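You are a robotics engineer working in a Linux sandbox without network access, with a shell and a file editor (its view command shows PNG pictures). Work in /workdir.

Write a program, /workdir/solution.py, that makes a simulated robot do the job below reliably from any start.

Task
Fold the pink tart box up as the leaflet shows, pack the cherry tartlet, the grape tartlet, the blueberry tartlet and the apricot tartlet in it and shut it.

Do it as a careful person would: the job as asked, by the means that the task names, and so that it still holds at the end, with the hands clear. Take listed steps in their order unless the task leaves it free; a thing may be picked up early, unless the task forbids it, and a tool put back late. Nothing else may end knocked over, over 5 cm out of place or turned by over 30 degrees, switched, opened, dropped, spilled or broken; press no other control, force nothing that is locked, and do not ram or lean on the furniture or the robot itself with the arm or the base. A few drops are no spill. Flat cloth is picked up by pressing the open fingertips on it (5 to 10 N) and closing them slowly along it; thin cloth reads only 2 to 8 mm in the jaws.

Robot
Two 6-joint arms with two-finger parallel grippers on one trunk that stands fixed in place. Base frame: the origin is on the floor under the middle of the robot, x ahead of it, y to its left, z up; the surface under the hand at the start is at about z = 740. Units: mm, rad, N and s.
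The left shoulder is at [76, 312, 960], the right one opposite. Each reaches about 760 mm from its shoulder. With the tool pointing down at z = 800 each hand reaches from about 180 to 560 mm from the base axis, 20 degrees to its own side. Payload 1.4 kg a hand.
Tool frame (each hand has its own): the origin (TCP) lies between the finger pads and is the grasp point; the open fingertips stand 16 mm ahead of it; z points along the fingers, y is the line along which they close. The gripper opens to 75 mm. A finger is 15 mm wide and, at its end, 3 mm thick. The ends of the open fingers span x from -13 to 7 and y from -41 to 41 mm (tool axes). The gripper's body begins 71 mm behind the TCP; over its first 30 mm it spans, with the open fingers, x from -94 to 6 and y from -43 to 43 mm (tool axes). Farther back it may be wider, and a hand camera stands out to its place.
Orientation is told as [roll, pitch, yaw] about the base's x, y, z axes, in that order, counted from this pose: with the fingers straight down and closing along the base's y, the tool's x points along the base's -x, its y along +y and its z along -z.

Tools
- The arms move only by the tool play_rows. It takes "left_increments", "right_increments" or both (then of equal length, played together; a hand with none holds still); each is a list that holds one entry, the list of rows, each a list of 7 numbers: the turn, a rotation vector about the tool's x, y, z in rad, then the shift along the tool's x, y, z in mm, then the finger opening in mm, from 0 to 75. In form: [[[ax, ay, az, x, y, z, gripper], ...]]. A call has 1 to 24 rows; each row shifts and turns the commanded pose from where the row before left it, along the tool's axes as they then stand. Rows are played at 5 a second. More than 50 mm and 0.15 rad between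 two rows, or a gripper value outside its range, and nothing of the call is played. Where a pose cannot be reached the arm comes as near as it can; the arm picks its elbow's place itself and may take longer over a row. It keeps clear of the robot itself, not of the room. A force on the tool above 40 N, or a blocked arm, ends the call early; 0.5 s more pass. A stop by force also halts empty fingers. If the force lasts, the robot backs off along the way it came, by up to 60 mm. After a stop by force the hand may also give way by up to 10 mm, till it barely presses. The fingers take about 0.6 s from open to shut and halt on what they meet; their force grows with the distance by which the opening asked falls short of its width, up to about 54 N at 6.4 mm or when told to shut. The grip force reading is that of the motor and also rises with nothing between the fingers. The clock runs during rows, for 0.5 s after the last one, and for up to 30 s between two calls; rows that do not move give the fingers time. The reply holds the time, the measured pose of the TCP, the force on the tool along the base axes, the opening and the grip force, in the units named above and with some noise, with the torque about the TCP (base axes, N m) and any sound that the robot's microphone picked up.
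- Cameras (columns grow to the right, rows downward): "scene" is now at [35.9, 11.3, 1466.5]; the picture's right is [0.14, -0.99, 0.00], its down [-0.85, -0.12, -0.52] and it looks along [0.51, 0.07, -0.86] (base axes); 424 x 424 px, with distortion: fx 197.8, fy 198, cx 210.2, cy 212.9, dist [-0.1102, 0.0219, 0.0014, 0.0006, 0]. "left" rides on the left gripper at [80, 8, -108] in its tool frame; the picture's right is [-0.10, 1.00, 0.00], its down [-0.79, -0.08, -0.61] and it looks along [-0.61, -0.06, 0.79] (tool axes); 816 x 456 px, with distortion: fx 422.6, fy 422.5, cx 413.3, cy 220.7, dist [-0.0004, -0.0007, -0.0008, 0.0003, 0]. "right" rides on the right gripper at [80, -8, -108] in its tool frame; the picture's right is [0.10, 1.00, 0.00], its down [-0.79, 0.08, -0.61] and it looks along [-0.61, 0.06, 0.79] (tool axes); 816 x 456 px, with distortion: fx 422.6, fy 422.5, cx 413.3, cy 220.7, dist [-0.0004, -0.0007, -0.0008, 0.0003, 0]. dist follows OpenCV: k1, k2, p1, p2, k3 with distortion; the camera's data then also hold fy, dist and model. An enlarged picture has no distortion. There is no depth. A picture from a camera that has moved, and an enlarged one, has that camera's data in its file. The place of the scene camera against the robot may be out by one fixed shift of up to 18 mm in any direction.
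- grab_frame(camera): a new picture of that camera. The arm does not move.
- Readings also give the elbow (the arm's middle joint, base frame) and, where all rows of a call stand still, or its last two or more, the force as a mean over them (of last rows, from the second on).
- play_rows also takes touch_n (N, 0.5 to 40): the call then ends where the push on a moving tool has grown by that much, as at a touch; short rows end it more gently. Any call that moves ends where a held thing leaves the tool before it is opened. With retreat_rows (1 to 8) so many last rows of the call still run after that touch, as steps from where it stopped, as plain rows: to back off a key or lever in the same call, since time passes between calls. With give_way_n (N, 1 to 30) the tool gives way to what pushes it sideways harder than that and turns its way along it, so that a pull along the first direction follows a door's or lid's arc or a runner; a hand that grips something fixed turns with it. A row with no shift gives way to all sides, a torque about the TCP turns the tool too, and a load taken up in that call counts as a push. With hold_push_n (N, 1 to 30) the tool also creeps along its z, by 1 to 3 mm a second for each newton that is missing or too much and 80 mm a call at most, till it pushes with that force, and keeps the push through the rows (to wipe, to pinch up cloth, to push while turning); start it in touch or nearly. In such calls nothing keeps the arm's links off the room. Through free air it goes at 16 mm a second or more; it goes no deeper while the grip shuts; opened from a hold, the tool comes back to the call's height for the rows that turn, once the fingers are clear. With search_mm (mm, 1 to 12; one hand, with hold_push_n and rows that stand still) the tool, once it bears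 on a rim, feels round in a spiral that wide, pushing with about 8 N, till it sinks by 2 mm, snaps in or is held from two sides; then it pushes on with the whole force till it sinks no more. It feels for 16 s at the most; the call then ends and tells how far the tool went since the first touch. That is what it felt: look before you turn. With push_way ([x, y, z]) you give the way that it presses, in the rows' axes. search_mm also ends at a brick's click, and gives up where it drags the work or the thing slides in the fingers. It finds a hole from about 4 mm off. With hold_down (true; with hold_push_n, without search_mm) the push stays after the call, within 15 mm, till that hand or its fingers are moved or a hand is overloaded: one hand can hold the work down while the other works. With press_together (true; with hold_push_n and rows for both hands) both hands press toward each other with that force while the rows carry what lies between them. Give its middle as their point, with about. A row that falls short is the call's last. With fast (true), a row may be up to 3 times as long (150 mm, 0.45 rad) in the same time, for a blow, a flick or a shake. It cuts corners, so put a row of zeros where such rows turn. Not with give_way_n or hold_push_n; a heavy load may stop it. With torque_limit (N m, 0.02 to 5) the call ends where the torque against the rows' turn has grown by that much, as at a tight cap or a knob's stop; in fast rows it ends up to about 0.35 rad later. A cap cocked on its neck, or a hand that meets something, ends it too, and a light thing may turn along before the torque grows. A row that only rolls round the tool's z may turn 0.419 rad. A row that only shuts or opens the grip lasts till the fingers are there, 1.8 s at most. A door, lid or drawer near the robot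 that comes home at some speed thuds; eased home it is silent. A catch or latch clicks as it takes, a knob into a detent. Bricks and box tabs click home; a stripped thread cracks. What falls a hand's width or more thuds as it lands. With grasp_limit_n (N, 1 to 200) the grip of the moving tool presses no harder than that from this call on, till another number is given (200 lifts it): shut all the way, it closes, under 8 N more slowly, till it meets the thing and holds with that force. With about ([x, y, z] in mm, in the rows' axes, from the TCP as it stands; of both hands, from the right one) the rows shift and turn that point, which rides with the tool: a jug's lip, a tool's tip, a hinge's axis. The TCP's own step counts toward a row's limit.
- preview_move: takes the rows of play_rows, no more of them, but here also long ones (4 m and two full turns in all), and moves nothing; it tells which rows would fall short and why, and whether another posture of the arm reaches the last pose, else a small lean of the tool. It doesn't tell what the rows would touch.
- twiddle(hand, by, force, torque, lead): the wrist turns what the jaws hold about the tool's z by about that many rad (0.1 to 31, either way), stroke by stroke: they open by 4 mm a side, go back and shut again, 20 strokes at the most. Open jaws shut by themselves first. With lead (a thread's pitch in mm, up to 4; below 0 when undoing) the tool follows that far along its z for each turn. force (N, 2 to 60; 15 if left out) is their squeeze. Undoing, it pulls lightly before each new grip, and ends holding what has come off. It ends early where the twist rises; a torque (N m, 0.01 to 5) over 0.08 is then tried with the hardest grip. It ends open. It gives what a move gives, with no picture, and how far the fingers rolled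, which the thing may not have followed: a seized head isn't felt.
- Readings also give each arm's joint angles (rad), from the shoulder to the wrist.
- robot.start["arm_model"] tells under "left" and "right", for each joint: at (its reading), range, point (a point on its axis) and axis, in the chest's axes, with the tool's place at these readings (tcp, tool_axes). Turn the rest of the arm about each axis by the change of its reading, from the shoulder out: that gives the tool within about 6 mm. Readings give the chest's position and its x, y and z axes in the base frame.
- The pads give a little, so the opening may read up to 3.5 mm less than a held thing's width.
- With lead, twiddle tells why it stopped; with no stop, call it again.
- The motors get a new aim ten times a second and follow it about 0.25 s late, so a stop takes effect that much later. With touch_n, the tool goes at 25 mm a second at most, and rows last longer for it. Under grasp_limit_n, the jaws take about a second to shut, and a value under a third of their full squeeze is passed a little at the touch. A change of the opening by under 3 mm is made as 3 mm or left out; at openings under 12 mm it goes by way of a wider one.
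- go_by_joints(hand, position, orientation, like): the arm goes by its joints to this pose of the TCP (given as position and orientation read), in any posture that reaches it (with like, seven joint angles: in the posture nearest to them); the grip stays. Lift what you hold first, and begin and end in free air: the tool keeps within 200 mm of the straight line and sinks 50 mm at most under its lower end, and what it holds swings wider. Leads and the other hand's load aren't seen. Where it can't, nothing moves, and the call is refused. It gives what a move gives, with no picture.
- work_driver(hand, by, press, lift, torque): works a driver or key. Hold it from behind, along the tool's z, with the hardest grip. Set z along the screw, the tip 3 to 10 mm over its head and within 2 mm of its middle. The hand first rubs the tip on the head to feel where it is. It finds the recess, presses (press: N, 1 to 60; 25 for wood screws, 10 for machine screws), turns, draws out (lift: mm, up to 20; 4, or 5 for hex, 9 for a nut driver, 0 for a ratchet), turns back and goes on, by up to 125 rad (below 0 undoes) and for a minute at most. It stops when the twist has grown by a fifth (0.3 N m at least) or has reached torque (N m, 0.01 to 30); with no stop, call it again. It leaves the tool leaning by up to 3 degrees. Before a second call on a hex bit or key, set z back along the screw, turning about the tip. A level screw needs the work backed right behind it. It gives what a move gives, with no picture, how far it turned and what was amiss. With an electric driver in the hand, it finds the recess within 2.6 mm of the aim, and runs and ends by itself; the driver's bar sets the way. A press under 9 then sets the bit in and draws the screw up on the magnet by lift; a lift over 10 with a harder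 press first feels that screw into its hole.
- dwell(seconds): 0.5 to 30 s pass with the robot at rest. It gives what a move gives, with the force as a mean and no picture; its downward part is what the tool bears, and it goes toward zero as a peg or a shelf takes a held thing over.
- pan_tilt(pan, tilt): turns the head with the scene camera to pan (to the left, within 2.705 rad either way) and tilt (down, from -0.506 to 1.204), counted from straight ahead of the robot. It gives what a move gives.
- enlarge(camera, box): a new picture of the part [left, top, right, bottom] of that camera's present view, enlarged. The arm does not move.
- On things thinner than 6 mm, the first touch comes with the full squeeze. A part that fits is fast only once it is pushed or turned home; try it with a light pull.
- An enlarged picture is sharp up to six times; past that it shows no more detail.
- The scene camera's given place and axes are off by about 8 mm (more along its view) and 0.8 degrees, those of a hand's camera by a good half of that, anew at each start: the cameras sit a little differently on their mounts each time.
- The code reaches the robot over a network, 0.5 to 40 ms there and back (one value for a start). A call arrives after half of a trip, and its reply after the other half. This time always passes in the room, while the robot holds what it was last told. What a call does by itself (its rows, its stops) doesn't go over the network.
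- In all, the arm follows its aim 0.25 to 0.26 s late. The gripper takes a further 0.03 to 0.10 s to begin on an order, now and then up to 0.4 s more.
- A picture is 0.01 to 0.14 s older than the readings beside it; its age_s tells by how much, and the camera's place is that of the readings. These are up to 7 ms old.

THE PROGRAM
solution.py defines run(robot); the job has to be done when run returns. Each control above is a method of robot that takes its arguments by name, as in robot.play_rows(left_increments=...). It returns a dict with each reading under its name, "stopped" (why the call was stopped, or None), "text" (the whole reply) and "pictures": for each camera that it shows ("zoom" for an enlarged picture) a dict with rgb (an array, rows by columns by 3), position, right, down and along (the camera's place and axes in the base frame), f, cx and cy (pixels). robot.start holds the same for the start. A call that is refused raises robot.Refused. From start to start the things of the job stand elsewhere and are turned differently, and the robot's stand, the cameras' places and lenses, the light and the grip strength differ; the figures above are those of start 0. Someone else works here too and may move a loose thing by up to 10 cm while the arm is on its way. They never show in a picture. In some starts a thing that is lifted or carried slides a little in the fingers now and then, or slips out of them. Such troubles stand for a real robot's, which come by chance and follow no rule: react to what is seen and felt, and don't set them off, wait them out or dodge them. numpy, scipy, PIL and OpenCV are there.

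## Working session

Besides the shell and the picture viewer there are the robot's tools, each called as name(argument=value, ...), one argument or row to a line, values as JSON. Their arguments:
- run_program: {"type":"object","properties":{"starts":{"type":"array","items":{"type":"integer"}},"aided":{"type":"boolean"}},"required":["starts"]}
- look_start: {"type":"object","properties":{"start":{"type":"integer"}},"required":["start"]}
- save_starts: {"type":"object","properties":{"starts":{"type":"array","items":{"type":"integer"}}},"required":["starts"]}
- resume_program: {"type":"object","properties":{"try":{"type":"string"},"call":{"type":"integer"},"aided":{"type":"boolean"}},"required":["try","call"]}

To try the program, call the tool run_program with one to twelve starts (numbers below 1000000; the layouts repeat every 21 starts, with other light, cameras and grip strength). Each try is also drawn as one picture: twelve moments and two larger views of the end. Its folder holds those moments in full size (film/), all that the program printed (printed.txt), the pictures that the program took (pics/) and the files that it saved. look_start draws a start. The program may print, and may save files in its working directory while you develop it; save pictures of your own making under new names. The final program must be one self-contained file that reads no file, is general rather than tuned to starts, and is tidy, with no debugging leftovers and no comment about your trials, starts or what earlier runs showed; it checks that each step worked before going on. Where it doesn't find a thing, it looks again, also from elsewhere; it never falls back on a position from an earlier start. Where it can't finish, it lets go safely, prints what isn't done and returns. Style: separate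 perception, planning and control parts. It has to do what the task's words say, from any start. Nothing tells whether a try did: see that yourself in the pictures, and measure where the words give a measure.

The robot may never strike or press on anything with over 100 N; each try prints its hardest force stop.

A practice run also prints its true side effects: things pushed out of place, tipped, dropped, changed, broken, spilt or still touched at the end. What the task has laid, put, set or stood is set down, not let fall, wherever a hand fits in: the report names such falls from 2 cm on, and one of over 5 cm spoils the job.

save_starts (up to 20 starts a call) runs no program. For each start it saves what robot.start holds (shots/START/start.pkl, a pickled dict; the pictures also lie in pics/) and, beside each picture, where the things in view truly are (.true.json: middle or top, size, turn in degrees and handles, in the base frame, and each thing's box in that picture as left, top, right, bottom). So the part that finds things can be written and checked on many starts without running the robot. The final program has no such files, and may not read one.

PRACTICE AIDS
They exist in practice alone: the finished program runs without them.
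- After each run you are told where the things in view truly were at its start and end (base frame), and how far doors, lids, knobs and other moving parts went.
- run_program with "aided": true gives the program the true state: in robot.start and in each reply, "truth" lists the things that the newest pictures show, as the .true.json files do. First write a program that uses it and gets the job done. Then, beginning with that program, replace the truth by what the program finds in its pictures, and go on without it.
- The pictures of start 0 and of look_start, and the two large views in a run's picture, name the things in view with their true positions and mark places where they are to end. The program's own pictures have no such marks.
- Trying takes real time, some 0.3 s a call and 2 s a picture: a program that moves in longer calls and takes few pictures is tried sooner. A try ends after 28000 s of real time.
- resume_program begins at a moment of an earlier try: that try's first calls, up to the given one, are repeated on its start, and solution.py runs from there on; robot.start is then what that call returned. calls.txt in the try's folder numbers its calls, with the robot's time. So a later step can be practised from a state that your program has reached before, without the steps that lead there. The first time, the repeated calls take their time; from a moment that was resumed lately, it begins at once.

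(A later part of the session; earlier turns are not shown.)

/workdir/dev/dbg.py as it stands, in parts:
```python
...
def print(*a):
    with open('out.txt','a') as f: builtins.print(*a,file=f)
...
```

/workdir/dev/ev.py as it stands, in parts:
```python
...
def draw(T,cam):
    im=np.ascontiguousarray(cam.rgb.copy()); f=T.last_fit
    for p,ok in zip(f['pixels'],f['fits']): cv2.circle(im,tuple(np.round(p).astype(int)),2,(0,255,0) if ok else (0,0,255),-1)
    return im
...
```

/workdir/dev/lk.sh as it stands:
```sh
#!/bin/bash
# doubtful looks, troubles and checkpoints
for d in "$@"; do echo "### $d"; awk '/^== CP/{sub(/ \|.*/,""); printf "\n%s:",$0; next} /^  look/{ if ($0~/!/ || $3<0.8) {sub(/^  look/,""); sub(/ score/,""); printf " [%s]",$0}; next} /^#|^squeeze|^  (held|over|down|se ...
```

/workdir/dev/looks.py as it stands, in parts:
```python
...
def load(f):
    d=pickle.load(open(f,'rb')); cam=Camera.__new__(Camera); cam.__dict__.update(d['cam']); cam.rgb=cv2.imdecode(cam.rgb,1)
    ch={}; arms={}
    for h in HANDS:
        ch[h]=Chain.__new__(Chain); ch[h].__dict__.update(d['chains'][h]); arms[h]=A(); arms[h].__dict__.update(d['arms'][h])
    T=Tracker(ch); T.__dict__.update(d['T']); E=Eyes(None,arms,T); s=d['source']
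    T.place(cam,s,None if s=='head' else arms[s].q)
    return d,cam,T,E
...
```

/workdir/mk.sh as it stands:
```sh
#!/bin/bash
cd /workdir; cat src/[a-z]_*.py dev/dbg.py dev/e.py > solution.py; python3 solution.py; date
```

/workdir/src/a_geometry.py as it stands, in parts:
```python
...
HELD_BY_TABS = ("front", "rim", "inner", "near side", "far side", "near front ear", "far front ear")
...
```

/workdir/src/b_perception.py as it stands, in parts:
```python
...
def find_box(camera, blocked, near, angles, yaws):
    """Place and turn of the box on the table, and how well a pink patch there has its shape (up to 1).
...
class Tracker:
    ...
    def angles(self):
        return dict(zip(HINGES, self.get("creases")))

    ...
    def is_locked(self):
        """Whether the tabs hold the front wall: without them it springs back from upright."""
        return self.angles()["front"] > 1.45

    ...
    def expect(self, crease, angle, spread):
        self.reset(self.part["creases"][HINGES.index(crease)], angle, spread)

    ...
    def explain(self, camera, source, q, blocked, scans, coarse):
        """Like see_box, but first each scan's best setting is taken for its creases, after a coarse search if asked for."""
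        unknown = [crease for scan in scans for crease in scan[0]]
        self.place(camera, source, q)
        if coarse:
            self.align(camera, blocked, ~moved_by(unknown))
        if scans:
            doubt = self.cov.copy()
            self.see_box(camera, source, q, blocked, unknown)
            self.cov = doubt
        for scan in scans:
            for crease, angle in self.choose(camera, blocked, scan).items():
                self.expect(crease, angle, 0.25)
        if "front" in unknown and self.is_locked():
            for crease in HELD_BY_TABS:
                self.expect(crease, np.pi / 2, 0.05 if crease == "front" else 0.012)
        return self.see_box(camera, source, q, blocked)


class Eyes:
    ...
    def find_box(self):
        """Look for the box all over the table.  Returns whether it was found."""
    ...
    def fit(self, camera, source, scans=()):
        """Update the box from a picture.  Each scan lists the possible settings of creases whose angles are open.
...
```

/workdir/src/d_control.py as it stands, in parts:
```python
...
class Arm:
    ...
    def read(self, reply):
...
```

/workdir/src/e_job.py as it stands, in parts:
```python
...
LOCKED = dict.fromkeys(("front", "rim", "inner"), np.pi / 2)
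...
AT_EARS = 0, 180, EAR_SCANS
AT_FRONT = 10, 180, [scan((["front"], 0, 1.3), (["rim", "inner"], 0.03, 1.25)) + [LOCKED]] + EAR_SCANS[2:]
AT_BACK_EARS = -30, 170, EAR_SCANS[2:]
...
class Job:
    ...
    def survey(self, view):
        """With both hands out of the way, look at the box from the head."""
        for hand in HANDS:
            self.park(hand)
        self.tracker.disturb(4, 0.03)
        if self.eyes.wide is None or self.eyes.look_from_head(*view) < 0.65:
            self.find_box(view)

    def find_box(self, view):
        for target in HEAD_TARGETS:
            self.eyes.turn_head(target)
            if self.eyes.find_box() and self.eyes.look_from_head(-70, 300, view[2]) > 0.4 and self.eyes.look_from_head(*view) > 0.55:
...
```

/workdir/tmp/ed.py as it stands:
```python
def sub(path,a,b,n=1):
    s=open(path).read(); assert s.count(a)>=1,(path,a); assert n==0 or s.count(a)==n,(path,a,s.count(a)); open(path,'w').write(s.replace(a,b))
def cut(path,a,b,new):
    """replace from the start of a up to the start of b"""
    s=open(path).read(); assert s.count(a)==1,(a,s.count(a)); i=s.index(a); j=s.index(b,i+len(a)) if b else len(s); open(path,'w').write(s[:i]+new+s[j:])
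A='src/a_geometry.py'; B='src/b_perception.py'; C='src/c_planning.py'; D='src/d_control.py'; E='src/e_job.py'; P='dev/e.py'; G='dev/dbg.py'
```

```bash
cd /workdir && cat > tmp/y.py <<'EOF'
exec(open('/workdir/dev/ev.py').read().split("if __name__")[0])
ims=[]
for f in ('13/look0315','6/look0312'):
    d,cam,T,E=load(f'/workdir/runs/077_start{f}.pkl'); T.expect('front',0.8,0.1); T.expect('rim',0.5,0.1); T.expect('inner',0.5,0.1)
    S=AT_FRONT[2][:1]; r=E.fit(cam,'head',S); s=T.last_scores; print(s[-1],s.max(),S[0][s.argmax()]); ims.append(draw(T,cam))
    for k in LOCKED: T.expect(k,np.pi/2,0.01)
    print(E.fit(cam,'head')); ims.append(draw(T,cam))
cv2.imwrite('tmp/a.png',np.hstack([cv2.resize(i[60:400,20:220],None,fx=1.9,fy=1.9) for i in ims])[...,::-1])
EOF
python3 tmp/y.py
```

```text
-17.59103236830785 17.109263130449836 {'front': np.float64(1.2600000000000002), 'rim': np.float64(0.1), 'inner': np.float64(0.1)}
0.9032258064516129
-11.154937371757438 -3.9282231341924336 {'front': np.float64(1.2600000000000002), 'rim': np.float64(1.1500000000000001), 'inner': np.float64(1.1500000000000001)}
0.9076305220883534
```

View /workdir/tmp/a.png

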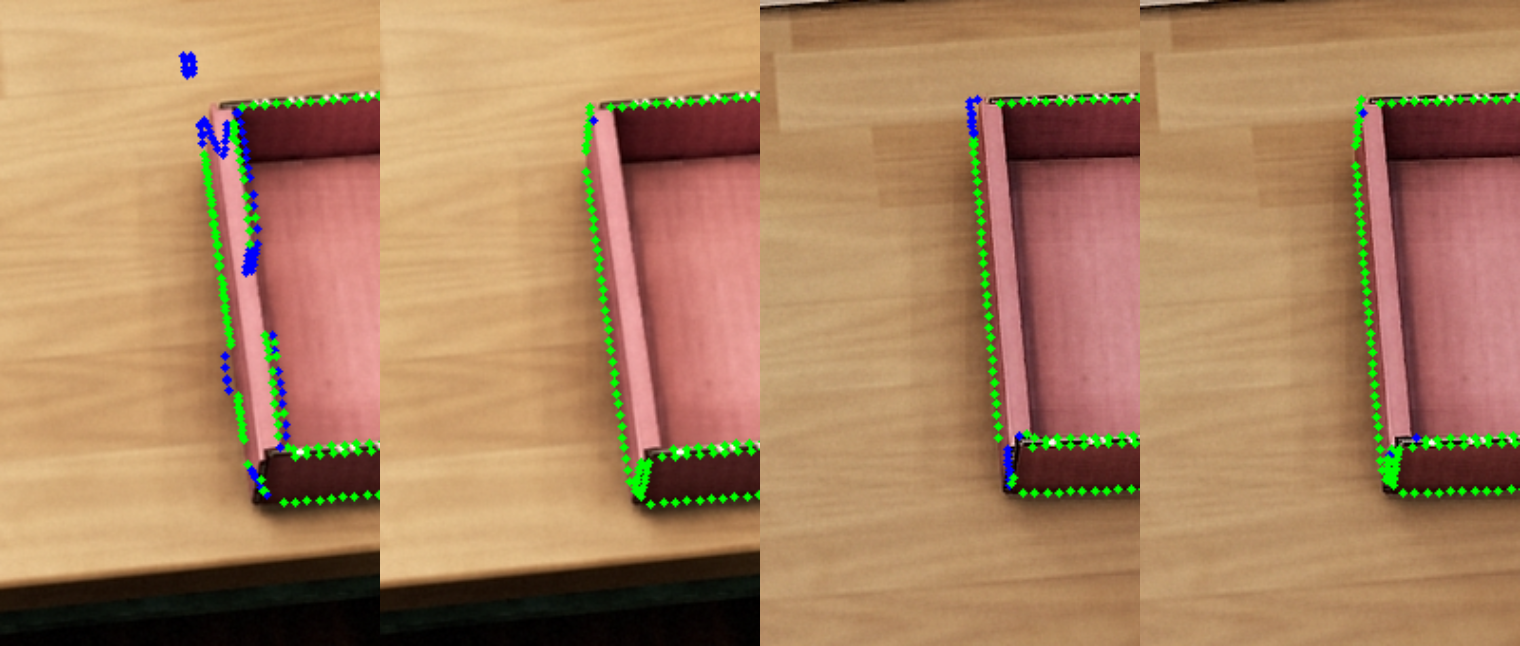

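```bash
cd /workdir && python3 - <<'EOF'
exec(open('tmp/ed.py').read())
sub(B,'''        if "front" in unknown and self.is_locked():
            for crease in HELD_BY_TABS:
                self.expect(crease, np.pi / 2, 0.05 if crease == "front" else 0.012)
''','')
sub(B,'["front"] > 1.45','["front"] > 1.35')
sub(E,'(["front"], 0, 1.3)','(["front"], 0, 1.06)')
sub(E,'''            self.find_box(view)

''','''            self.find_box(view)
        for crease in HELD_BY_TABS if self.tracker.is_locked() else ():
            self.tracker.expect(crease, np.pi / 2, 0.012)

''')
EOF
cat > tmp/y.py <<'EOF'
exec(open('/workdir/dev/ev.py').read().split("if __name__")[0])
for f in ('5/look0287','5/look0330','13/look0315','13/look0269','2/look0311','6/look0300','6/look0312'):
    d,cam,T,E=load(f'/workdir/runs/077_start{f}.pkl'); T.expect('front',0.8,0.1); T.expect('rim',0.5,0.1); T.expect('inner',0.5,0.1);t0=time.time()
    r=E.fit(cam,'head',AT_FRONT[2][:1]); s=T.last_scores; print(f,round(r,2),round(np.degrees(T.angles()['front'])),round(s[-1]),round(s[:-1].max()),end=' | ')
EOF
python3 tmp/y.py; ./mk.sh && python3 dev/dry.py 5 | cut -c1-50
```

```text
5/look0287 0.9 47 -25 323 | 5/look0330 0.92 89 18 -133 | 13/look0315 0.9 89 -18 -54 | 13/look0269 0.91 47 -27 323 | 2/look0311 0.9 89 -16 -45 | 6/look0300 0.9 89 -11 -68 | 6/look0312 0.9 89 -12 -64 | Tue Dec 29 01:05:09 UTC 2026
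5 ok 683 s; lowest over y>0/35: carry_out/raise_si
 margins carry_out/pack_all/move_box 0.13 carry_ou
```

run_program(
  starts=[25,39,40,33,30,24],
  aided=true,
)

```text
start 25: the program ran to its end; ended at 1326 s after 732 calls; force stops 0; side effects: none; picture: runs/078_start25/film.png
truly, at the start (base frame, mm): pink tart box middle [410.0, -241.0, 742.0], turned 180.0 degrees; cherry tartlet middle [407.0, 191.0, 762.0], turned 151.0 degrees; pink tart box inside top [410.0, -243.0, 743.0], turned 180.0 degrees; grape tartlet middle [332.0, 232.0, 762.0], turned 174.0 degrees; blueberry tartlet middle [359.0, 103.0, 762.0], turned -163.0 degrees; apricot tartlet middle [284.0, 145.0, 762.0], turned -140.0 degrees; pastry board middle [345.0, 168.0, 746.0], turned 151.0 degrees; pink tart box right front ear middle [304.0, -129.0, 741.0], turned to 0.0 degrees (shut 90.0, open 0.0); pink tart box right side middle [304.0, -241.0, 742.0], turned to -0.0 degrees (shut 90.0, open 0.0); pink tart box front wall middle [410.0, -130.0, 741.0], turned to 0.0 degrees (shut 90.0, open 0.0); pink tart box wall top middle [410.0, -102.0, 741.0], turned to -0.0 degrees (shut 90.0, open 0.0); pink tart box inner wall middle [410.0, -75.0, 741.0], turned to -0.0 degrees (shut 90.0, open 0.0); pink tart box left front ear middle [516.0, -129.0, 741.0], turned to 0.0 degrees (shut 90.0, open 0.0); pink tart box right back ear middle [304.0, -352.0, 742.0], turned to -0.0 degrees (shut 90.0, open 0.0); pink tart box left side middle [516.0, -242.0, 742.0], turned to -0.0 degrees (shut 90.0, open 0.0); pink tart box back wall middle [410.0, -353.0, 742.0], turned to -0.0 degrees (shut 90.0, open 0.0)
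truly, at the end (base frame, mm): pink tart box middle [378.0, -129.0, 741.0], turned 179.0 degrees; cherry tartlet middle [405.0, -105.0, 753.0], turned 90.0 degrees; pink tart box inside top [378.0, -131.0, 743.0], turned 179.0 degrees; grape tartlet middle [345.0, -102.0, 753.0], turned 160.0 degrees; blueberry tartlet middle [348.0, -168.0, 753.0], turned 131.0 degrees; apricot tartlet middle [284.0, 145.0, 762.0], turned -140.0 degrees; pink tart box lid flap middle [375.0, -394.0, 874.0], turned to 61.8 degrees (shut 90.0, open 0.0); pink tart box right lid wing middle [300.0, -318.0, 829.0], turned to 95.0 degrees (shut 90.0, open 0.0); pink tart box lid middle [375.0, -326.0, 811.0], turned to -1.0 degrees (shut 90.0, open 0.0); pink tart box left lid wing middle [452.0, -320.0, 829.0], turned to 90.3 degrees (shut 90.0, open 0.0); pink tart box right back ear middle [323.0, -214.0, 766.0], turned to 85.6 degrees (shut 90.0, open 0.0); pink tart box back wall middle [376.0, -236.0, 755.0], turned to 32.6 degrees (shut 90.0, open 0.0); pastry board middle [345.0, 168.0, 746.0], turned 151.0 degrees; pink tart box left back ear middle [431.0, -213.0, 766.0], turned to 90.4 degrees (shut 90.0, open 0.0); pink tart box right side middle [296.0, -128.0, 766.0], turned to 90.1 degrees (shut 90.0, open 0.0); pink tart box left side middle [459.0, -130.0, 766.0], turned to 90.1 degrees (shut 90.0, open 0.0)
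truly, parts that move: pink tart box right front ear turns from 90 (shut) to 0 (open) degrees: 0 at the start, -77.2 to 150 on the way, 89.6 at the end; pink tart box right side turns from 90 (shut) to 0 (open) degrees: -0 at the start, -0 to 160.5 on the way, 90.1 at the end; pink tart box front wall turns from 90 (shut) to 0 (open) degrees: 0 at the start, 0 to 91 on the way, 89.4 at the end; pink tart box wall top turns from 90 (shut) to 0 (open) degrees: -0 at the start, -0.2 to 98.3 on the way, 90.9 at the end; pink tart box inner wall turns from 90 (shut) to 0 (open) degrees: -0 at the start, -0 to 110.8 on the way, 88.2 at the end; pink tart box left front ear turns from 90 (shut) to 0 (open) degrees: 0 at the start, -21.3 to 157.3 on the way, 89.6 at the end; pink tart box right back ear turns from 90 (shut) to 0 (open) degrees: -0 at the start, -77.2 to 151 on the way, 85.6 at the end; pink tart box left side turns from 90 (shut) to 0 (open) degrees: -0 at the start, -0 to 143.9 on the way, 90.1 at the end

start 39: the program ran to its end; ended at 1081 s after 662 calls; force stops 0; side effects: none; picture: runs/078_start39/film.png
truly, at the start (base frame, mm): pink tart box middle [460.0, -141.0, 742.0], turned 180.0 degrees; cherry tartlet middle [408.0, 332.0, 762.0], turned -96.0 degrees; pink tart box inside top [460.0, -143.0, 743.0], turned 180.0 degrees; grape tartlet middle [399.0, 246.0, 762.0], turned -73.0 degrees; blueberry tartlet middle [507.0, 321.0, 762.0], turned -50.0 degrees; apricot tartlet middle [498.0, 236.0, 762.0], turned -27.0 degrees; pink tart box right front ear middle [354.0, -29.0, 741.0], turned to 0.0 degrees (shut 90.0, open 0.0); pink tart box right side middle [354.0, -141.0, 742.0], turned to -0.0 degrees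 (shut 90.0, open 0.0); pastry board middle [453.0, 284.0, 746.0], turned -96.0 degrees; pink tart box front wall middle [460.0, -30.0, 741.0], turned to 0.0 degrees (shut 90.0, open 0.0); pink tart box wall top middle [460.0, -2.0, 741.0], turned to -0.0 degrees (shut 90.0, open 0.0); pink tart box inner wall middle [460.0, 25.0, 741.0], turned to -0.0 degrees (shut 90.0, open 0.0); pink tart box right back ear middle [354.0, -252.0, 742.0], turned to -0.0 degrees (shut 90.0, open 0.0); pink tart box back wall middle [460.0, -253.0, 742.0], turned to -0.0 degrees (shut 90.0, open 0.0); pink tart box left front ear middle [566.0, -29.0, 741.0], turned to 0.0 degrees (shut 90.0, open 0.0); pink tart box left side middle [566.0, -142.0, 742.0], turned to -0.0 degrees (shut 90.0, open 0.0)
truly, at the end (base frame, mm): pink tart box middle [377.0, -120.0, 741.0], turned 177.0 degrees; pink tart box inside top [377.0, -122.0, 743.0], turned 177.0 degrees; blueberry tartlet middle [353.0, -158.0, 753.0], turned -84.0 degrees; apricot tartlet middle [412.0, -161.0, 753.0], turned -54.0 degrees; pink tart box right back ear middle [319.0, -200.0, 766.0], turned to 89.5 degrees (shut 90.0, open 0.0); pink tart box back wall middle [372.0, -207.0, 766.0], turned to 87.8 degrees (shut 90.0, open 0.0); pastry board middle [453.0, 284.0, 746.0], turned -96.0 degrees; pink tart box left back ear middle [426.0, -206.0, 766.0], turned to 89.4 degrees (shut 90.0, open 0.0); pink tart box right lid wing middle [301.0, -120.0, 768.0], turned to 94.8 degrees (shut 90.0, open 0.0); pink tart box right side middle [296.0, -115.0, 766.0], turned to 90.5 degrees (shut 90.0, open 0.0); pink tart box lid middle [377.0, -127.0, 787.0], turned to 94.5 degrees (shut 90.0, open 0.0); pink tart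 box left lid wing middle [453.0, -129.0, 768.0], turned to 90.6 degrees (shut 90.0, open 0.0); pink tart box left side middle [458.0, -124.0, 766.0], turned to 89.6 degrees (shut 90.0, open 0.0)
truly, parts that move: pink tart box right front ear turns from 90 (shut) to 0 (open) degrees: 0 at the start, -77.8 to 154.2 on the way, 89.6 at the end; pink tart box right side turns from 90 (shut) to 0 (open) degrees: -0 at the start, -0 to 160.7 on the way, 90.5 at the end; pink tart box front wall turns from 90 (shut) to 0 (open) degrees: 0 at the start, 0 to 91.3 on the way, 89.4 at the end; pink tart box wall top turns from 90 (shut) to 0 (open) degrees: -0 at the start, -0.2 to 98.3 on the way, 90 at the end; pink tart box inner wall turns from 90 (shut) to 0 (open) degrees: -0 at the start, -0 to 107.6 on the way, 89.2 at the end; pink tart box right back ear turns from 90 (shut) to 0 (open) degrees: -0 at the start, -77.8 to 153.5 on the way, 89.5 at the end; pink tart box back wall turns from 90 (shut) to 0 (open) degrees: -0 at the start, -0.7 to 90.5 on the way, 87.8 at the end; pink tart box left front ear turns from 90 (shut) to 0 (open) degrees: 0 at the start, -18.5 to 153 on the way, 89.6 at the end

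start 40: the program ran to its end; ended at 1087 s after 673 calls; force stops 0; side effects: none; picture: runs/078_start40/film.png
truly, at the start (base frame, mm): pink tart box middle [460.0, -191.0, 742.0], turned 180.0 degrees; cherry tartlet middle [291.0, 106.0, 762.0], turned -17.0 degrees; pink tart box inside top [460.0, -193.0, 743.0], turned 180.0 degrees; grape tartlet middle [374.0, 82.0, 762.0], turned 6.0 degrees; blueberry tartlet middle [320.0, 202.0, 762.0], turned 29.0 degrees; apricot tartlet middle [403.0, 177.0, 762.0], turned 52.0 degrees; pastry board middle [347.0, 142.0, 746.0], turned -17.0 degrees; pink tart box right front ear middle [354.0, -79.0, 741.0], turned to 0.0 degrees (shut 90.0, open 0.0); pink tart box inner wall middle [460.0, -25.0, 741.0], turned to -0.0 degrees (shut 90.0, open 0.0); pink tart box right side middle [354.0, -191.0, 742.0], turned to -0.0 degrees (shut 90.0, open 0.0); pink tart box wall top middle [460.0, -52.0, 741.0], turned to -0.0 degrees (shut 90.0, open 0.0); pink tart box front wall middle [460.0, -80.0, 741.0], turned to 0.0 degrees (shut 90.0, open 0.0); pink tart box right back ear middle [354.0, -302.0, 742.0], turned to -0.0 degrees (shut 90.0, open 0.0); pink tart box left front ear middle [566.0, -79.0, 741.0], turned to 0.0 degrees (shut 90.0, open 0.0); pink tart box back wall middle [460.0, -303.0, 742.0], turned to -0.0 degrees (shut 90.0, open 0.0); pink tart box left side middle [566.0, -192.0, 742.0], turned to -0.0 degrees (shut 90.0, open 0.0)
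truly, at the end (base frame, mm): pink tart box middle [381.0, -123.0, 741.0], turned 179.0 degrees; pink tart box inside top [381.0, -125.0, 743.0], turned 179.0 degrees; blueberry tartlet middle [350.0, -156.0, 753.0], turned -49.0 degrees; apricot tartlet middle [418.0, -165.0, 753.0], turned 28.0 degrees; pink tart box right back ear middle [326.0, -206.0, 766.0], turned to 89.4 degrees (shut 90.0, open 0.0); pink tart box back wall middle [380.0, -211.0, 766.0], turned to 87.6 degrees (shut 90.0, open 0.0); pink tart box left back ear middle [434.0, -207.0, 766.0], turned to 90.0 degrees (shut 90.0, open 0.0); pink tart box right lid wing middle [306.0, -127.0, 768.0], turned to 93.9 degrees (shut 90.0, open 0.0); pastry board middle [347.0, 142.0, 746.0], turned -17.0 degrees; pink tart box right side middle [300.0, -122.0, 766.0], turned to 89.8 degrees (shut 90.0, open 0.0); pink tart box lid middle [381.0, -130.0, 787.0], turned to 94.7 degrees (shut 90.0, open 0.0); pink tart box left lid wing middle [458.0, -129.0, 768.0], turned to 90.6 degrees (shut 90.0, open 0.0); pink tart box left side middle [463.0, -125.0, 766.0], turned to 89.6 degrees (shut 90.0, open 0.0)
truly, parts that move: pink tart box right front ear turns from 90 (shut) to 0 (open) degrees: 0 at the start, -78.9 to 151.2 on the way, 89.6 at the end; pink tart box inner wall turns from 90 (shut) to 0 (open) degrees: -0 at the start, -0 to 110.3 on the way, 88.7 at the end; pink tart box right side turns from 90 (shut) to 0 (open) degrees: -0 at the start, -0 to 161.5 on the way, 89.8 at the end; pink tart box wall top turns from 90 (shut) to 0 (open) degrees: -0 at the start, -0.2 to 98.4 on the way, 90.4 at the end; pink tart box front wall turns from 90 (shut) to 0 (open) degrees: 0 at the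 start, 0 to 91 on the way, 89.4 at the end; pink tart box right back ear turns from 90 (shut) to 0 (open) degrees: -0 at the start, -78.9 to 150.2 on the way, 89.4 at the end; pink tart box left front ear turns from 90 (shut) to 0 (open) degrees: 0 at the start, -17.4 to 159.6 on the way, 89.6 at the end; pink tart box back wall turns from 90 (shut) to 0 (open) degrees: -0 at the start, -0.9 to 90.5 on the way, 87.6 at the end

start 33: the program ran to its end; ended at 948 s after 567 calls; force stops 0; side effects: none; picture: runs/078_start33/film.png
truly, at the start (base frame, mm): pink tart box middle [510.0, -142.0, 742.0], turned 180.0 degrees; cherry tartlet middle [628.0, 162.0, 762.0], turned 96.0 degrees; pink tart box inside top [510.0, -143.0, 743.0], turned 180.0 degrees; grape tartlet middle [619.0, 248.0, 762.0], turned 119.0 degrees; blueberry tartlet middle [528.0, 151.0, 762.0], turned 142.0 degrees; apricot tartlet middle [519.0, 237.0, 762.0], turned 165.0 degrees; pink tart box right front ear middle [404.0, -29.0, 741.0], turned to 0.0 degrees (shut 90.0, open 0.0); pink tart box right side middle [404.0, -141.0, 742.0], turned to -0.0 degrees (shut 90.0, open 0.0); pink tart box right back ear middle [404.0, -252.0, 742.0], turned to -0.0 degrees (shut 90.0, open 0.0); pink tart box front wall middle [510.0, -30.0, 741.0], turned to 0.0 degrees (shut 90.0, open 0.0); pink tart box wall top middle [510.0, -2.0, 741.0], turned to -0.0 degrees (shut 90.0, open 0.0); pink tart box inner wall middle [510.0, 25.0, 741.0], turned to -0.0 degrees (shut 90.0, open 0.0); pink tart box back wall middle [510.0, -253.0, 742.0], turned to -0.0 degrees (shut 90.0, open 0.0); pink tart box right lid wing middle [414.0, -362.0, 741.0], turned to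 0.0 degrees (shut 90.0, open 0.0); pink tart box left front ear middle [616.0, -29.0, 741.0], turned to 0.0 degrees (shut 90.0, open 0.0); pink tart box left side middle [616.0, -142.0, 742.0], turned to -0.0 degrees (shut 90.0, open 0.0)
truly, at the end (base frame, mm): pink tart box middle [379.0, -127.0, 741.0], turned -180.0 degrees; cherry tartlet middle [628.0, 162.0, 762.0], turned 96.0 degrees; pink tart box inside top [379.0, -129.0, 743.0], turned -180.0 degrees; grape tartlet middle [619.0, 248.0, 762.0], turned 119.0 degrees; blueberry tartlet middle [528.0, 151.0, 762.0], turned 142.0 degrees; apricot tartlet middle [519.0, 237.0, 762.0], turned 165.0 degrees; pink tart box lid flap middle [381.0, -394.0, 871.0], turned to 62.4 degrees (shut 90.0, open 0.0); pink tart box right lid wing middle [305.0, -319.0, 827.0], turned to 93.3 degrees (shut 90.0, open 0.0); pink tart box lid middle [381.0, -326.0, 809.0], turned to -0.8 degrees (shut 90.0, open 0.0); pink tart box left lid wing middle [457.0, -318.0, 827.0], turned to 90.5 degrees (shut 90.0, open 0.0); pink tart box right back ear middle [326.0, -214.0, 766.0], turned to 84.7 degrees (shut 90.0, open 0.0); pink tart box back wall middle [380.0, -235.0, 755.0], turned to 31.8 degrees (shut 90.0, open 0.0); pink tart box left back ear middle [434.0, -210.0, 766.0], turned to 90.1 degrees (shut 90.0, open 0.0); pink tart box right side middle [297.0, -128.0, 766.0], turned to 89.7 degrees (shut 90.0, open 0.0); pink tart box left side middle [461.0, -127.0, 766.0], turned to 89.7 degrees (shut 90.0, open 0.0); pink tart box wall top middle [378.0, -44.0, 790.0], turned to 91.0 degrees (shut 90.0, open 0.0)
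truly, parts that move: pink tart box right front ear turns from 90 (shut) to 0 (open) degrees: 0 at the start, -77.4 to 154.1 on the way, 89.6 at the end; pink tart box right side turns from 90 (shut) to 0 (open) degrees: -0 at the start, -0 to 160.5 on the way, 89.7 at the end; pink tart box right back ear turns from 90 (shut) to 0 (open) degrees: -0 at the start, -77.3 to 147.2 on the way, 84.7 at the end; pink tart box front wall turns from 90 (shut) to 0 (open) degrees: 0 at the start, -0.3 to 90.8 on the way, 89.4 at the end; pink tart box wall top turns from 90 (shut) to 0 (open) degrees: -0 at the start, -0.2 to 98.2 on the way, 91 at the end; pink tart box inner wall turns from 90 (shut) to 0 (open) degrees: -0 at the start, -0 to 110.8 on the way, 88.1 at the end; pink tart box back wall turns from 90 (shut) to 0 (open) degrees: -0 at the start, -0.8 to 33.7 on the way, 31.8 at the end; pink tart box right lid wing turns from 90 (shut) to 0 (open) degrees: 0 at the start, 0 to 161.9 on the way, 93.3 at the end

start 30: the program ran to its end; ended at 1111 s after 685 calls; force stops 1, the hardest at 40 N; side effects: none; picture: runs/078_start30/film.png
truly, at the start (base frame, mm): pink tart box middle [460.0, -91.0, 742.0], turned 180.0 degrees; cherry tartlet middle [421.0, 183.0, 762.0], turned 53.0 degrees; pink tart box inside top [460.0, -93.0, 743.0], turned 180.0 degrees; grape tartlet middle [473.0, 251.0, 762.0], turned 76.0 degrees; blueberry tartlet middle [342.0, 244.0, 762.0], turned 99.0 degrees; apricot tartlet middle [394.0, 312.0, 762.0], turned 122.0 degrees; pastry board middle [407.0, 248.0, 746.0], turned 53.0 degrees; pink tart box right side middle [354.0, -91.0, 742.0], turned to -0.0 degrees (shut 90.0, open 0.0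); pink tart box inner wall middle [460.0, 75.0, 741.0], turned to -0.0 degrees (shut 90.0, open 0.0); pink tart box right front ear middle [354.0, 21.0, 741.0], turned to 0.0 degrees (shut 90.0, open 0.0); pink tart box wall top middle [460.0, 48.0, 741.0], turned to -0.0 degrees (shut 90.0, open 0.0); pink tart box right back ear middle [354.0, -202.0, 742.0], turned to -0.0 degrees (shut 90.0, open 0.0); pink tart box front wall middle [460.0, 20.0, 741.0], turned to 0.0 degrees (shut 90.0, open 0.0); pink tart box back wall middle [460.0, -203.0, 742.0], turned to -0.0 degrees (shut 90.0, open 0.0); pink tart box left front ear middle [566.0, 21.0, 741.0], turned to 0.0 degrees (shut 90.0, open 0.0); pink tart box right lid wing middle [364.0, -312.0, 741.0], turned to 0.0 degrees (shut 90.0, open 0.0)
truly, at the end (base frame, mm): pink tart box middle [387.0, -120.0, 741.0], turned -180.0 degrees; cherry tartlet middle [416.0, -94.0, 753.0], turned -3.0 degrees; pink tart box inside top [387.0, -121.0, 743.0], turned -180.0 degrees; grape tartlet middle [361.0, -95.0, 753.0], turned 44.0 degrees; blueberry tartlet middle [351.0, -149.0, 753.0], turned 13.0 degrees; apricot tartlet middle [386.0, 314.0, 762.0], turned 124.0 degrees; pink tart box lid flap middle [389.0, -389.0, 868.0], turned to 61.8 degrees (shut 90.0, open 0.0); pink tart box right lid wing middle [313.0, -313.0, 825.0], turned to 95.4 degrees (shut 90.0, open 0.0); pink tart box lid middle [388.0, -319.0, 807.0], turned to -1.5 degrees (shut 90.0, open 0.0); pink tart box left lid wing middle [465.0, -312.0, 825.0], turned to 90.3 degrees (shut 90.0, open 0.0); pink tart box right back ear middle [334.0, -204.0, 765.0], turned to 87.6 degrees (shut 90.0, open 0.0); pastry board middle [402.0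, 250.0, 746.0], turned 55.0 degrees; pink tart box back wall middle [388.0, -227.0, 754.0], turned to 31.2 degrees (shut 90.0, open 0.0); pink tart box left back ear middle [442.0, -201.0, 766.0], turned to 93.6 degrees (shut 90.0, open 0.0); pink tart box right side middle [306.0, -120.0, 766.0], turned to 91.2 degrees (shut 90.0, open 0.0); pink tart box left side middle [469.0, -119.0, 766.0], turned to 89.2 degrees (shut 90.0, open 0.0)
truly, parts that move: pink tart box right side turns from 90 (shut) to 0 (open) degrees: -0 at the start, -0 to 161.8 on the way, 91.2 at the end; pink tart box inner wall turns from 90 (shut) to 0 (open) degrees: -0 at the start, -0 to 111.6 on the way, 88.7 at the end; pink tart box right front ear turns from 90 (shut) to 0 (open) degrees: 0 at the start, -78.9 to 153.9 on the way, 89.6 at the end; pink tart box wall top turns from 90 (shut) to 0 (open) degrees: -0 at the start, -0.2 to 98.3 on the way, 90.5 at the end; pink tart box right back ear turns from 90 (shut) to 0 (open) degrees: -0 at the start, -78.9 to 155.2 on the way, 87.6 at the end; pink tart box front wall turns from 90 (shut) to 0 (open) degrees: 0 at the start, 0 to 90.6 on the way, 89.4 at the end; pink tart box back wall turns from 90 (shut) to 0 (open) degrees: -0 at the start, -0.8 to 33 on the way, 31.2 at the end; pink tart box left front ear turns from 90 (shut) to 0 (open) degrees: 0 at the start, -17.8 to 152 on the way, 89.6 at the end

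start 24: the program ran to its end; ended at 1099 s after 675 calls; force stops 0; side effects: none; picture: runs/078_start24/film.png
truly, at the start (base frame, mm): pink tart box middle [410.0, -191.0, 742.0], turned 180.0 degrees; cherry tartlet middle [357.0, 312.0, 762.0], turned -152.0 degrees; pink tart box inside top [410.0, -193.0, 743.0], turned 180.0 degrees; grape tartlet middle [281.0, 271.0, 762.0], turned -129.0 degrees; blueberry tartlet middle [405.0, 224.0, 762.0], turned -106.0 degrees; apricot tartlet middle [329.0, 183.0, 762.0], turned -83.0 degrees; pastry board middle [343.0, 248.0, 746.0], turned -152.0 degrees; pink tart box right front ear middle [304.0, -79.0, 741.0], turned to 0.0 degrees (shut 90.0, open 0.0); pink tart box front wall middle [410.0, -80.0, 741.0], turned to 0.0 degrees (shut 90.0, open 0.0); pink tart box wall top middle [410.0, -52.0, 741.0], turned to -0.0 degrees (shut 90.0, open 0.0); pink tart box inner wall middle [410.0, -25.0, 741.0], turned to -0.0 degrees (shut 90.0, open 0.0); pink tart box right side middle [304.0, -191.0, 742.0], turned to -0.0 degrees (shut 90.0, open 0.0); pink tart box left front ear middle [516.0, -79.0, 741.0], turned to 0.0 degrees (shut 90.0, open 0.0); pink tart box left side middle [516.0, -192.0, 742.0], turned to -0.0 degrees (shut 90.0, open 0.0); pink tart box right back ear middle [304.0, -302.0, 742.0], turned to -0.0 degrees (shut 90.0, open 0.0); pink tart box back wall middle [410.0, -303.0, 742.0], turned to -0.0 degrees (shut 90.0, open 0.0)
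truly, at the end (base frame, mm): pink tart box middle [378.0, -126.0, 741.0], turned 180.0 degrees; pink tart box inside top [378.0, -128.0, 743.0], turned 180.0 degrees; blueberry tartlet middle [348.0, -164.0, 753.0], turned 168.0 degrees; apricot tartlet middle [419.0, -169.0, 753.0], turned -101.0 degrees; pink tart box right back ear middle [324.0, -210.0, 766.0], turned to 89.4 degrees (shut 90.0, open 0.0); pastry board middle [350.0, 246.0, 746.0], turned -151.0 degrees; pink tart box back wall middle [378.0, -214.0, 766.0], turned to 87.6 degrees (shut 90.0, open 0.0); pink tart box left back ear middle [432.0, -210.0, 766.0], turned to 89.4 degrees (shut 90.0, open 0.0); pink tart box right lid wing middle [302.0, -131.0, 768.0], turned to 92.8 degrees (shut 90.0, open 0.0); pink tart box right side middle [297.0, -126.0, 766.0], turned to 90.1 degrees (shut 90.0, open 0.0); pink tart box lid middle [378.0, -133.0, 787.0], turned to 94.7 degrees (shut 90.0, open 0.0); pink tart box left lid wing middle [456.0, -131.0, 768.0], turned to 88.0 degrees (shut 90.0, open 0.0); pink tart box left side middle [460.0, -127.0, 766.0], turned to 89.6 degrees (shut 90.0, open 0.0); pink tart box wall top middle [379.0, -43.0, 791.0], turned to 90.4 degrees (shut 90.0, open 0.0); pink tart box lid flap middle [379.0, -51.0, 764.0], turned to 85.0 degrees (shut 90.0, open 0.0); pink tart box inner wall middle [379.0, -47.0, 766.0], turned to 88.8 degrees (shut 90.0, open 0.0)
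truly, parts that move: pink tart box right front ear turns from 90 (shut) to 0 (open) degrees: 0 at the start, -78.3 to 152.9 on the way, 89.6 at the end; pink tart box front wall turns from 90 (shut) to 0 (open) degrees: 0 at the start, 0 to 91.3 on the way, 89.4 at the end; pink tart box wall top turns from 90 (shut) to 0 (open) degrees: -0 at the start, -0.2 to 98.3 on the way, 90.4 at the end; pink tart box inner wall turns from 90 (shut) to 0 (open) degrees: -0 at the start, -0 to 110.7 on the way, 88.8 at the end; pink tart box right side turns from 90 (shut) to 0 (open) degrees: -0 at the start, -0 to 160.9 on the way, 90.1 at the end; pink tart box left front ear turns from 90 (shut) to 0 (open) degrees: 0 at the start, -17.4 to 158.1 on the way, 89.6 at the end; pink tart box left side turns from 90 (shut) to 0 (open) degrees: -0 at the start, -0 to 142.5 on the way, 89.6 at the end; pink tart box right back ear turns from 90 (shut) to 0 (open) degrees: -0 at the start, -78.2 to 151.3 on the way, 89.4 at the end
```

```bash
cd /workdir && cp -r src bak/src_078 && dev/lk.sh runs/078_start25 runs/078_start33 runs/078_start30 2>&1 | cut -c1-220 | tail -80
```

```text
### runs/078_start25

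== CP 41 t=64 lay the blank ready: [#148 r 1.00 54 err(5,4,0) NFE=-0/-42! NBE=0/-42!]
== CP 174 t=303 raise the side walls: [#206 l 0.90 152 err(3,2,1) NBE=-42/-5!]
== CP 226 t=384 turn in the front ears:
== CP 262 t=440 raise the front wall: [#303 h 0.99 271 err(3,2,1) front=90/90 rim=90/80! inner=90/98! FBE=-5/-5 NBE=-17/-17] [#305 r 1.00 49 err(3,2,1) rim=90/80! inner=90/98!]
== CP 311 t=513 lock the front wall:
== CP 351 t=571 turn in the back ears:
== CP 462 t=790 fold the lid's flap and wings:
== CP 496 t=844 raise the back wall:
   Packing the apricot tartlet: a move was cut short (row 21 (row 21: the arm would meet the robot's body; short by 5.0 mm and 0.017 rad)).
   Packing the apricot tartlet: a move was cut short (row 16 (row 16: the arm would meet the robot's body; short by 18.0 mm and 0.035 rad)).
   Packing the apricot tartlet: a move was cut short (row 16 (row 16: the arm would meet the robot's body; short by 15.0 mm and 0.035 rad)).
   Packing the apricot tartlet: a move was cut short (row 16 (row 16: the arm would meet the robot's body; short by 16.0 mm and 0.035 rad)).
   Packing the apricot tartlet: a move was cut short (row 16 (row 16: the arm would meet the robot's body; short by 14.0 mm and 0.035 rad)).
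   Packing the apricot tartlet: a move was cut short (row 16 (row 16: the arm would meet the robot's body; short by 15.0 mm and 0.035 rad)).
   Trying to pack the tartlets: the apricot tartlet is not in the box.
   Packing the apricot tartlet: a move was cut short (row 16 (row 16: the arm would meet the robot's body; short by 14.0 mm and 0.035 rad)).
   Packing the apricot tartlet: a move was cut short (row 16 (row 16: the arm would meet the robot's body; short by 14.0 mm and 0.035 rad)).
   Packing the apricot tartlet: a move was cut short (row 16 (row 16: the arm would meet the robot's body; short by 14.0 mm and 0.035 rad)).
   Packing the apricot tartlet: a move was cut short (row 16 (row 16: the arm would meet the robot's body; short by 15.0 mm and 0.035 rad)).
   Packing the apricot tartlet: a move was cut short (row 16 (row 16: the arm would meet the robot's body; short by 15.0 mm and 0.035 rad)).
   Packing the apricot tartlet: a move was cut short (row 16 (row 16: the arm would meet the robot's body; short by 11.0 mm and 0.017 rad)).
   Trying to pack the tartlets: the apricot tartlet is not in the box.
   Packing the apricot tartlet: a move was cut short (row 16 (row 16: the arm would meet the robot's body; short by 14.0 mm and 0.035 rad)).
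   Packing the apricot tartlet: a move was cut short (row 16 (row 16: the arm would meet the robot's body; short by 15.0 mm and 0.035 rad)).
   Packing the apricot tartlet: a move was cut short (row 16 (row 16: the arm would meet the robot's body; short by 13.0 mm and 0.035 rad)).
   Packing the apricot tartlet: a move was cut short (row 16 (row 16: the arm would meet the robot's body; short by 13.0 mm and 0.035 rad)).
   Packing the apricot tartlet: a move was cut short (row 16 (row 16: the arm would meet the robot's body; short by 14.0 mm and 0.035 rad)).
   Packing the apricot tartlet: a move was cut short (row 16 (row 16: the arm would meet the robot's body; short by 11.0 mm and 0.017 rad)).
   Trying to pack the tartlets: the apricot tartlet is not in the box.
   Packing the apricot tartlet: a move was cut short (row 16 (row 16: the arm would meet the robot's body; short by 14.0 mm and 0.035 rad)).
   Packing the apricot tartlet: a move was cut short (row 16 (row 16: the arm would meet the robot's body; short by 13.0 mm and 0.035 rad)).
   Packing the apricot tartlet: a move was cut short (row 16 (row 16: the arm would meet the robot's body; short by 13.0 mm and 0.035 rad)).
   Packing the apricot tartlet: a move was cut short (row 16 (row 16: the arm would meet the robot's body; short by 14.0 mm and 0.035 rad)).
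   Packing the apricot tartlet: a move was cut short (row 16 (row 16: the arm would meet the robot's body; short by 15.0 mm and 0.035 rad)).
   Packing the apricot tartlet: a move was cut short (row 16 (row 16: the arm would meet the robot's body; short by 13.0 mm and 0.035 rad)).
   Trying to pack the tartlets: the apricot tartlet is not in the box.
   FAILED it did not work in four tries ['exp:2327', 'carry_out:1531']
   END 732 1326.2 (378,-129,1)y-1 NS=90 FS=90 NBE=86 FBE=90 back=33 flap=62 NW=95 FW=90 

### runs/078_start33

== CP 41 t=63 lay the blank ready: [#152 r 1.00 53 err(5,4,-0) NFE=-0/-43! NBE=0/-43!]
== CP 177 t=307 raise the side walls: [#209 l 0.80 131c err(2,3,-0) NBE=-43/-4!]
== CP 229 t=386 turn in the front ears:
== CP 262 t=440 raise the front wall: [#298 h 0.98 273 err(4,4,-0) front=89/90 rim=90/80! inner=90/99! FBE=-4/-4 NBE=-17/-17] [#300 r 1.00 50 err(4,4,-0) rim=90/80! inner=90/99!]
== CP 309 t=511 lock the front wall:
== CP 349 t=568 turn in the back ears:
== CP 462 t=790 fold the lid's flap and wings:
== CP 496 t=842 raise the back wall:
   Trying to pack the tartlets: the cherry tartlet was not found.
   Trying to pack the tartlets: the cherry tartlet was not found.
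   Trying to pack the tartlets: the cherry tartlet was not found.
   Trying to pack the tartlets: the cherry tartlet was not found.
   FAILED it did not work in four tries ['exp:2327', 'carry_out:1531']
   END 567 948.0 (379,-127,1)y0 NS=90 FS=90 NFE=90 NBE=85 FBE=90 back=32 flap=62 NW=93 FW=90 

### runs/078_start30

== CP 41 t=64 lay the blank ready: [#154 r 1.00 56 err(3,-3,1) NFE=-0/-44! NBE=0/-44!]
== CP 207 t=354 raise the side walls: [#241 l 0.79 117c err(-2,-4,-0) NBE=-43/-5!]
== CP 261 t=435 turn in the front ears:
== CP 293 t=487 raise the front wall: [#332 h 0.97 268 err(2,-3,0) front=89/90 rim=90/80! inner=90/99! FBE=-4/-4 NBE=-18/-18] [#334 r 1.00 48 err(2,-3,0) rim=90/80! inner=90/99!]
== CP 343 t=562 lock the front wall:
== CP 383 t=619 turn in the back ears:
== CP 482 t=813 fold the lid's flap and wings:
== CP 516 t=867 raise the back wall:
   Packing the blueberry tartlet: a move was cut short (stopped in row 3 (left hand): the force on the tool passed its limit at 40 N (the readings are from after the stop); the commanded pose is now the measured one).
   Trying to pack the tartlets: the apricot tartlet was not found.
   Trying to pack the tartlets: the apricot tartlet was not found.
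   Trying to pack the tartlets: the apricot tartlet was not found.
   Trying to pack the tartlets: the apricot tartlet was not found.
   FAILED it did not work in four tries ['exp:2327', 'carry_out:1531']
   END 685 1110.5 (387,-120,1)y0 NS=91 FS=89 NBE=88 FBE=94 back=31 lid=-2 flap=62 NW=95 FW=90 
```

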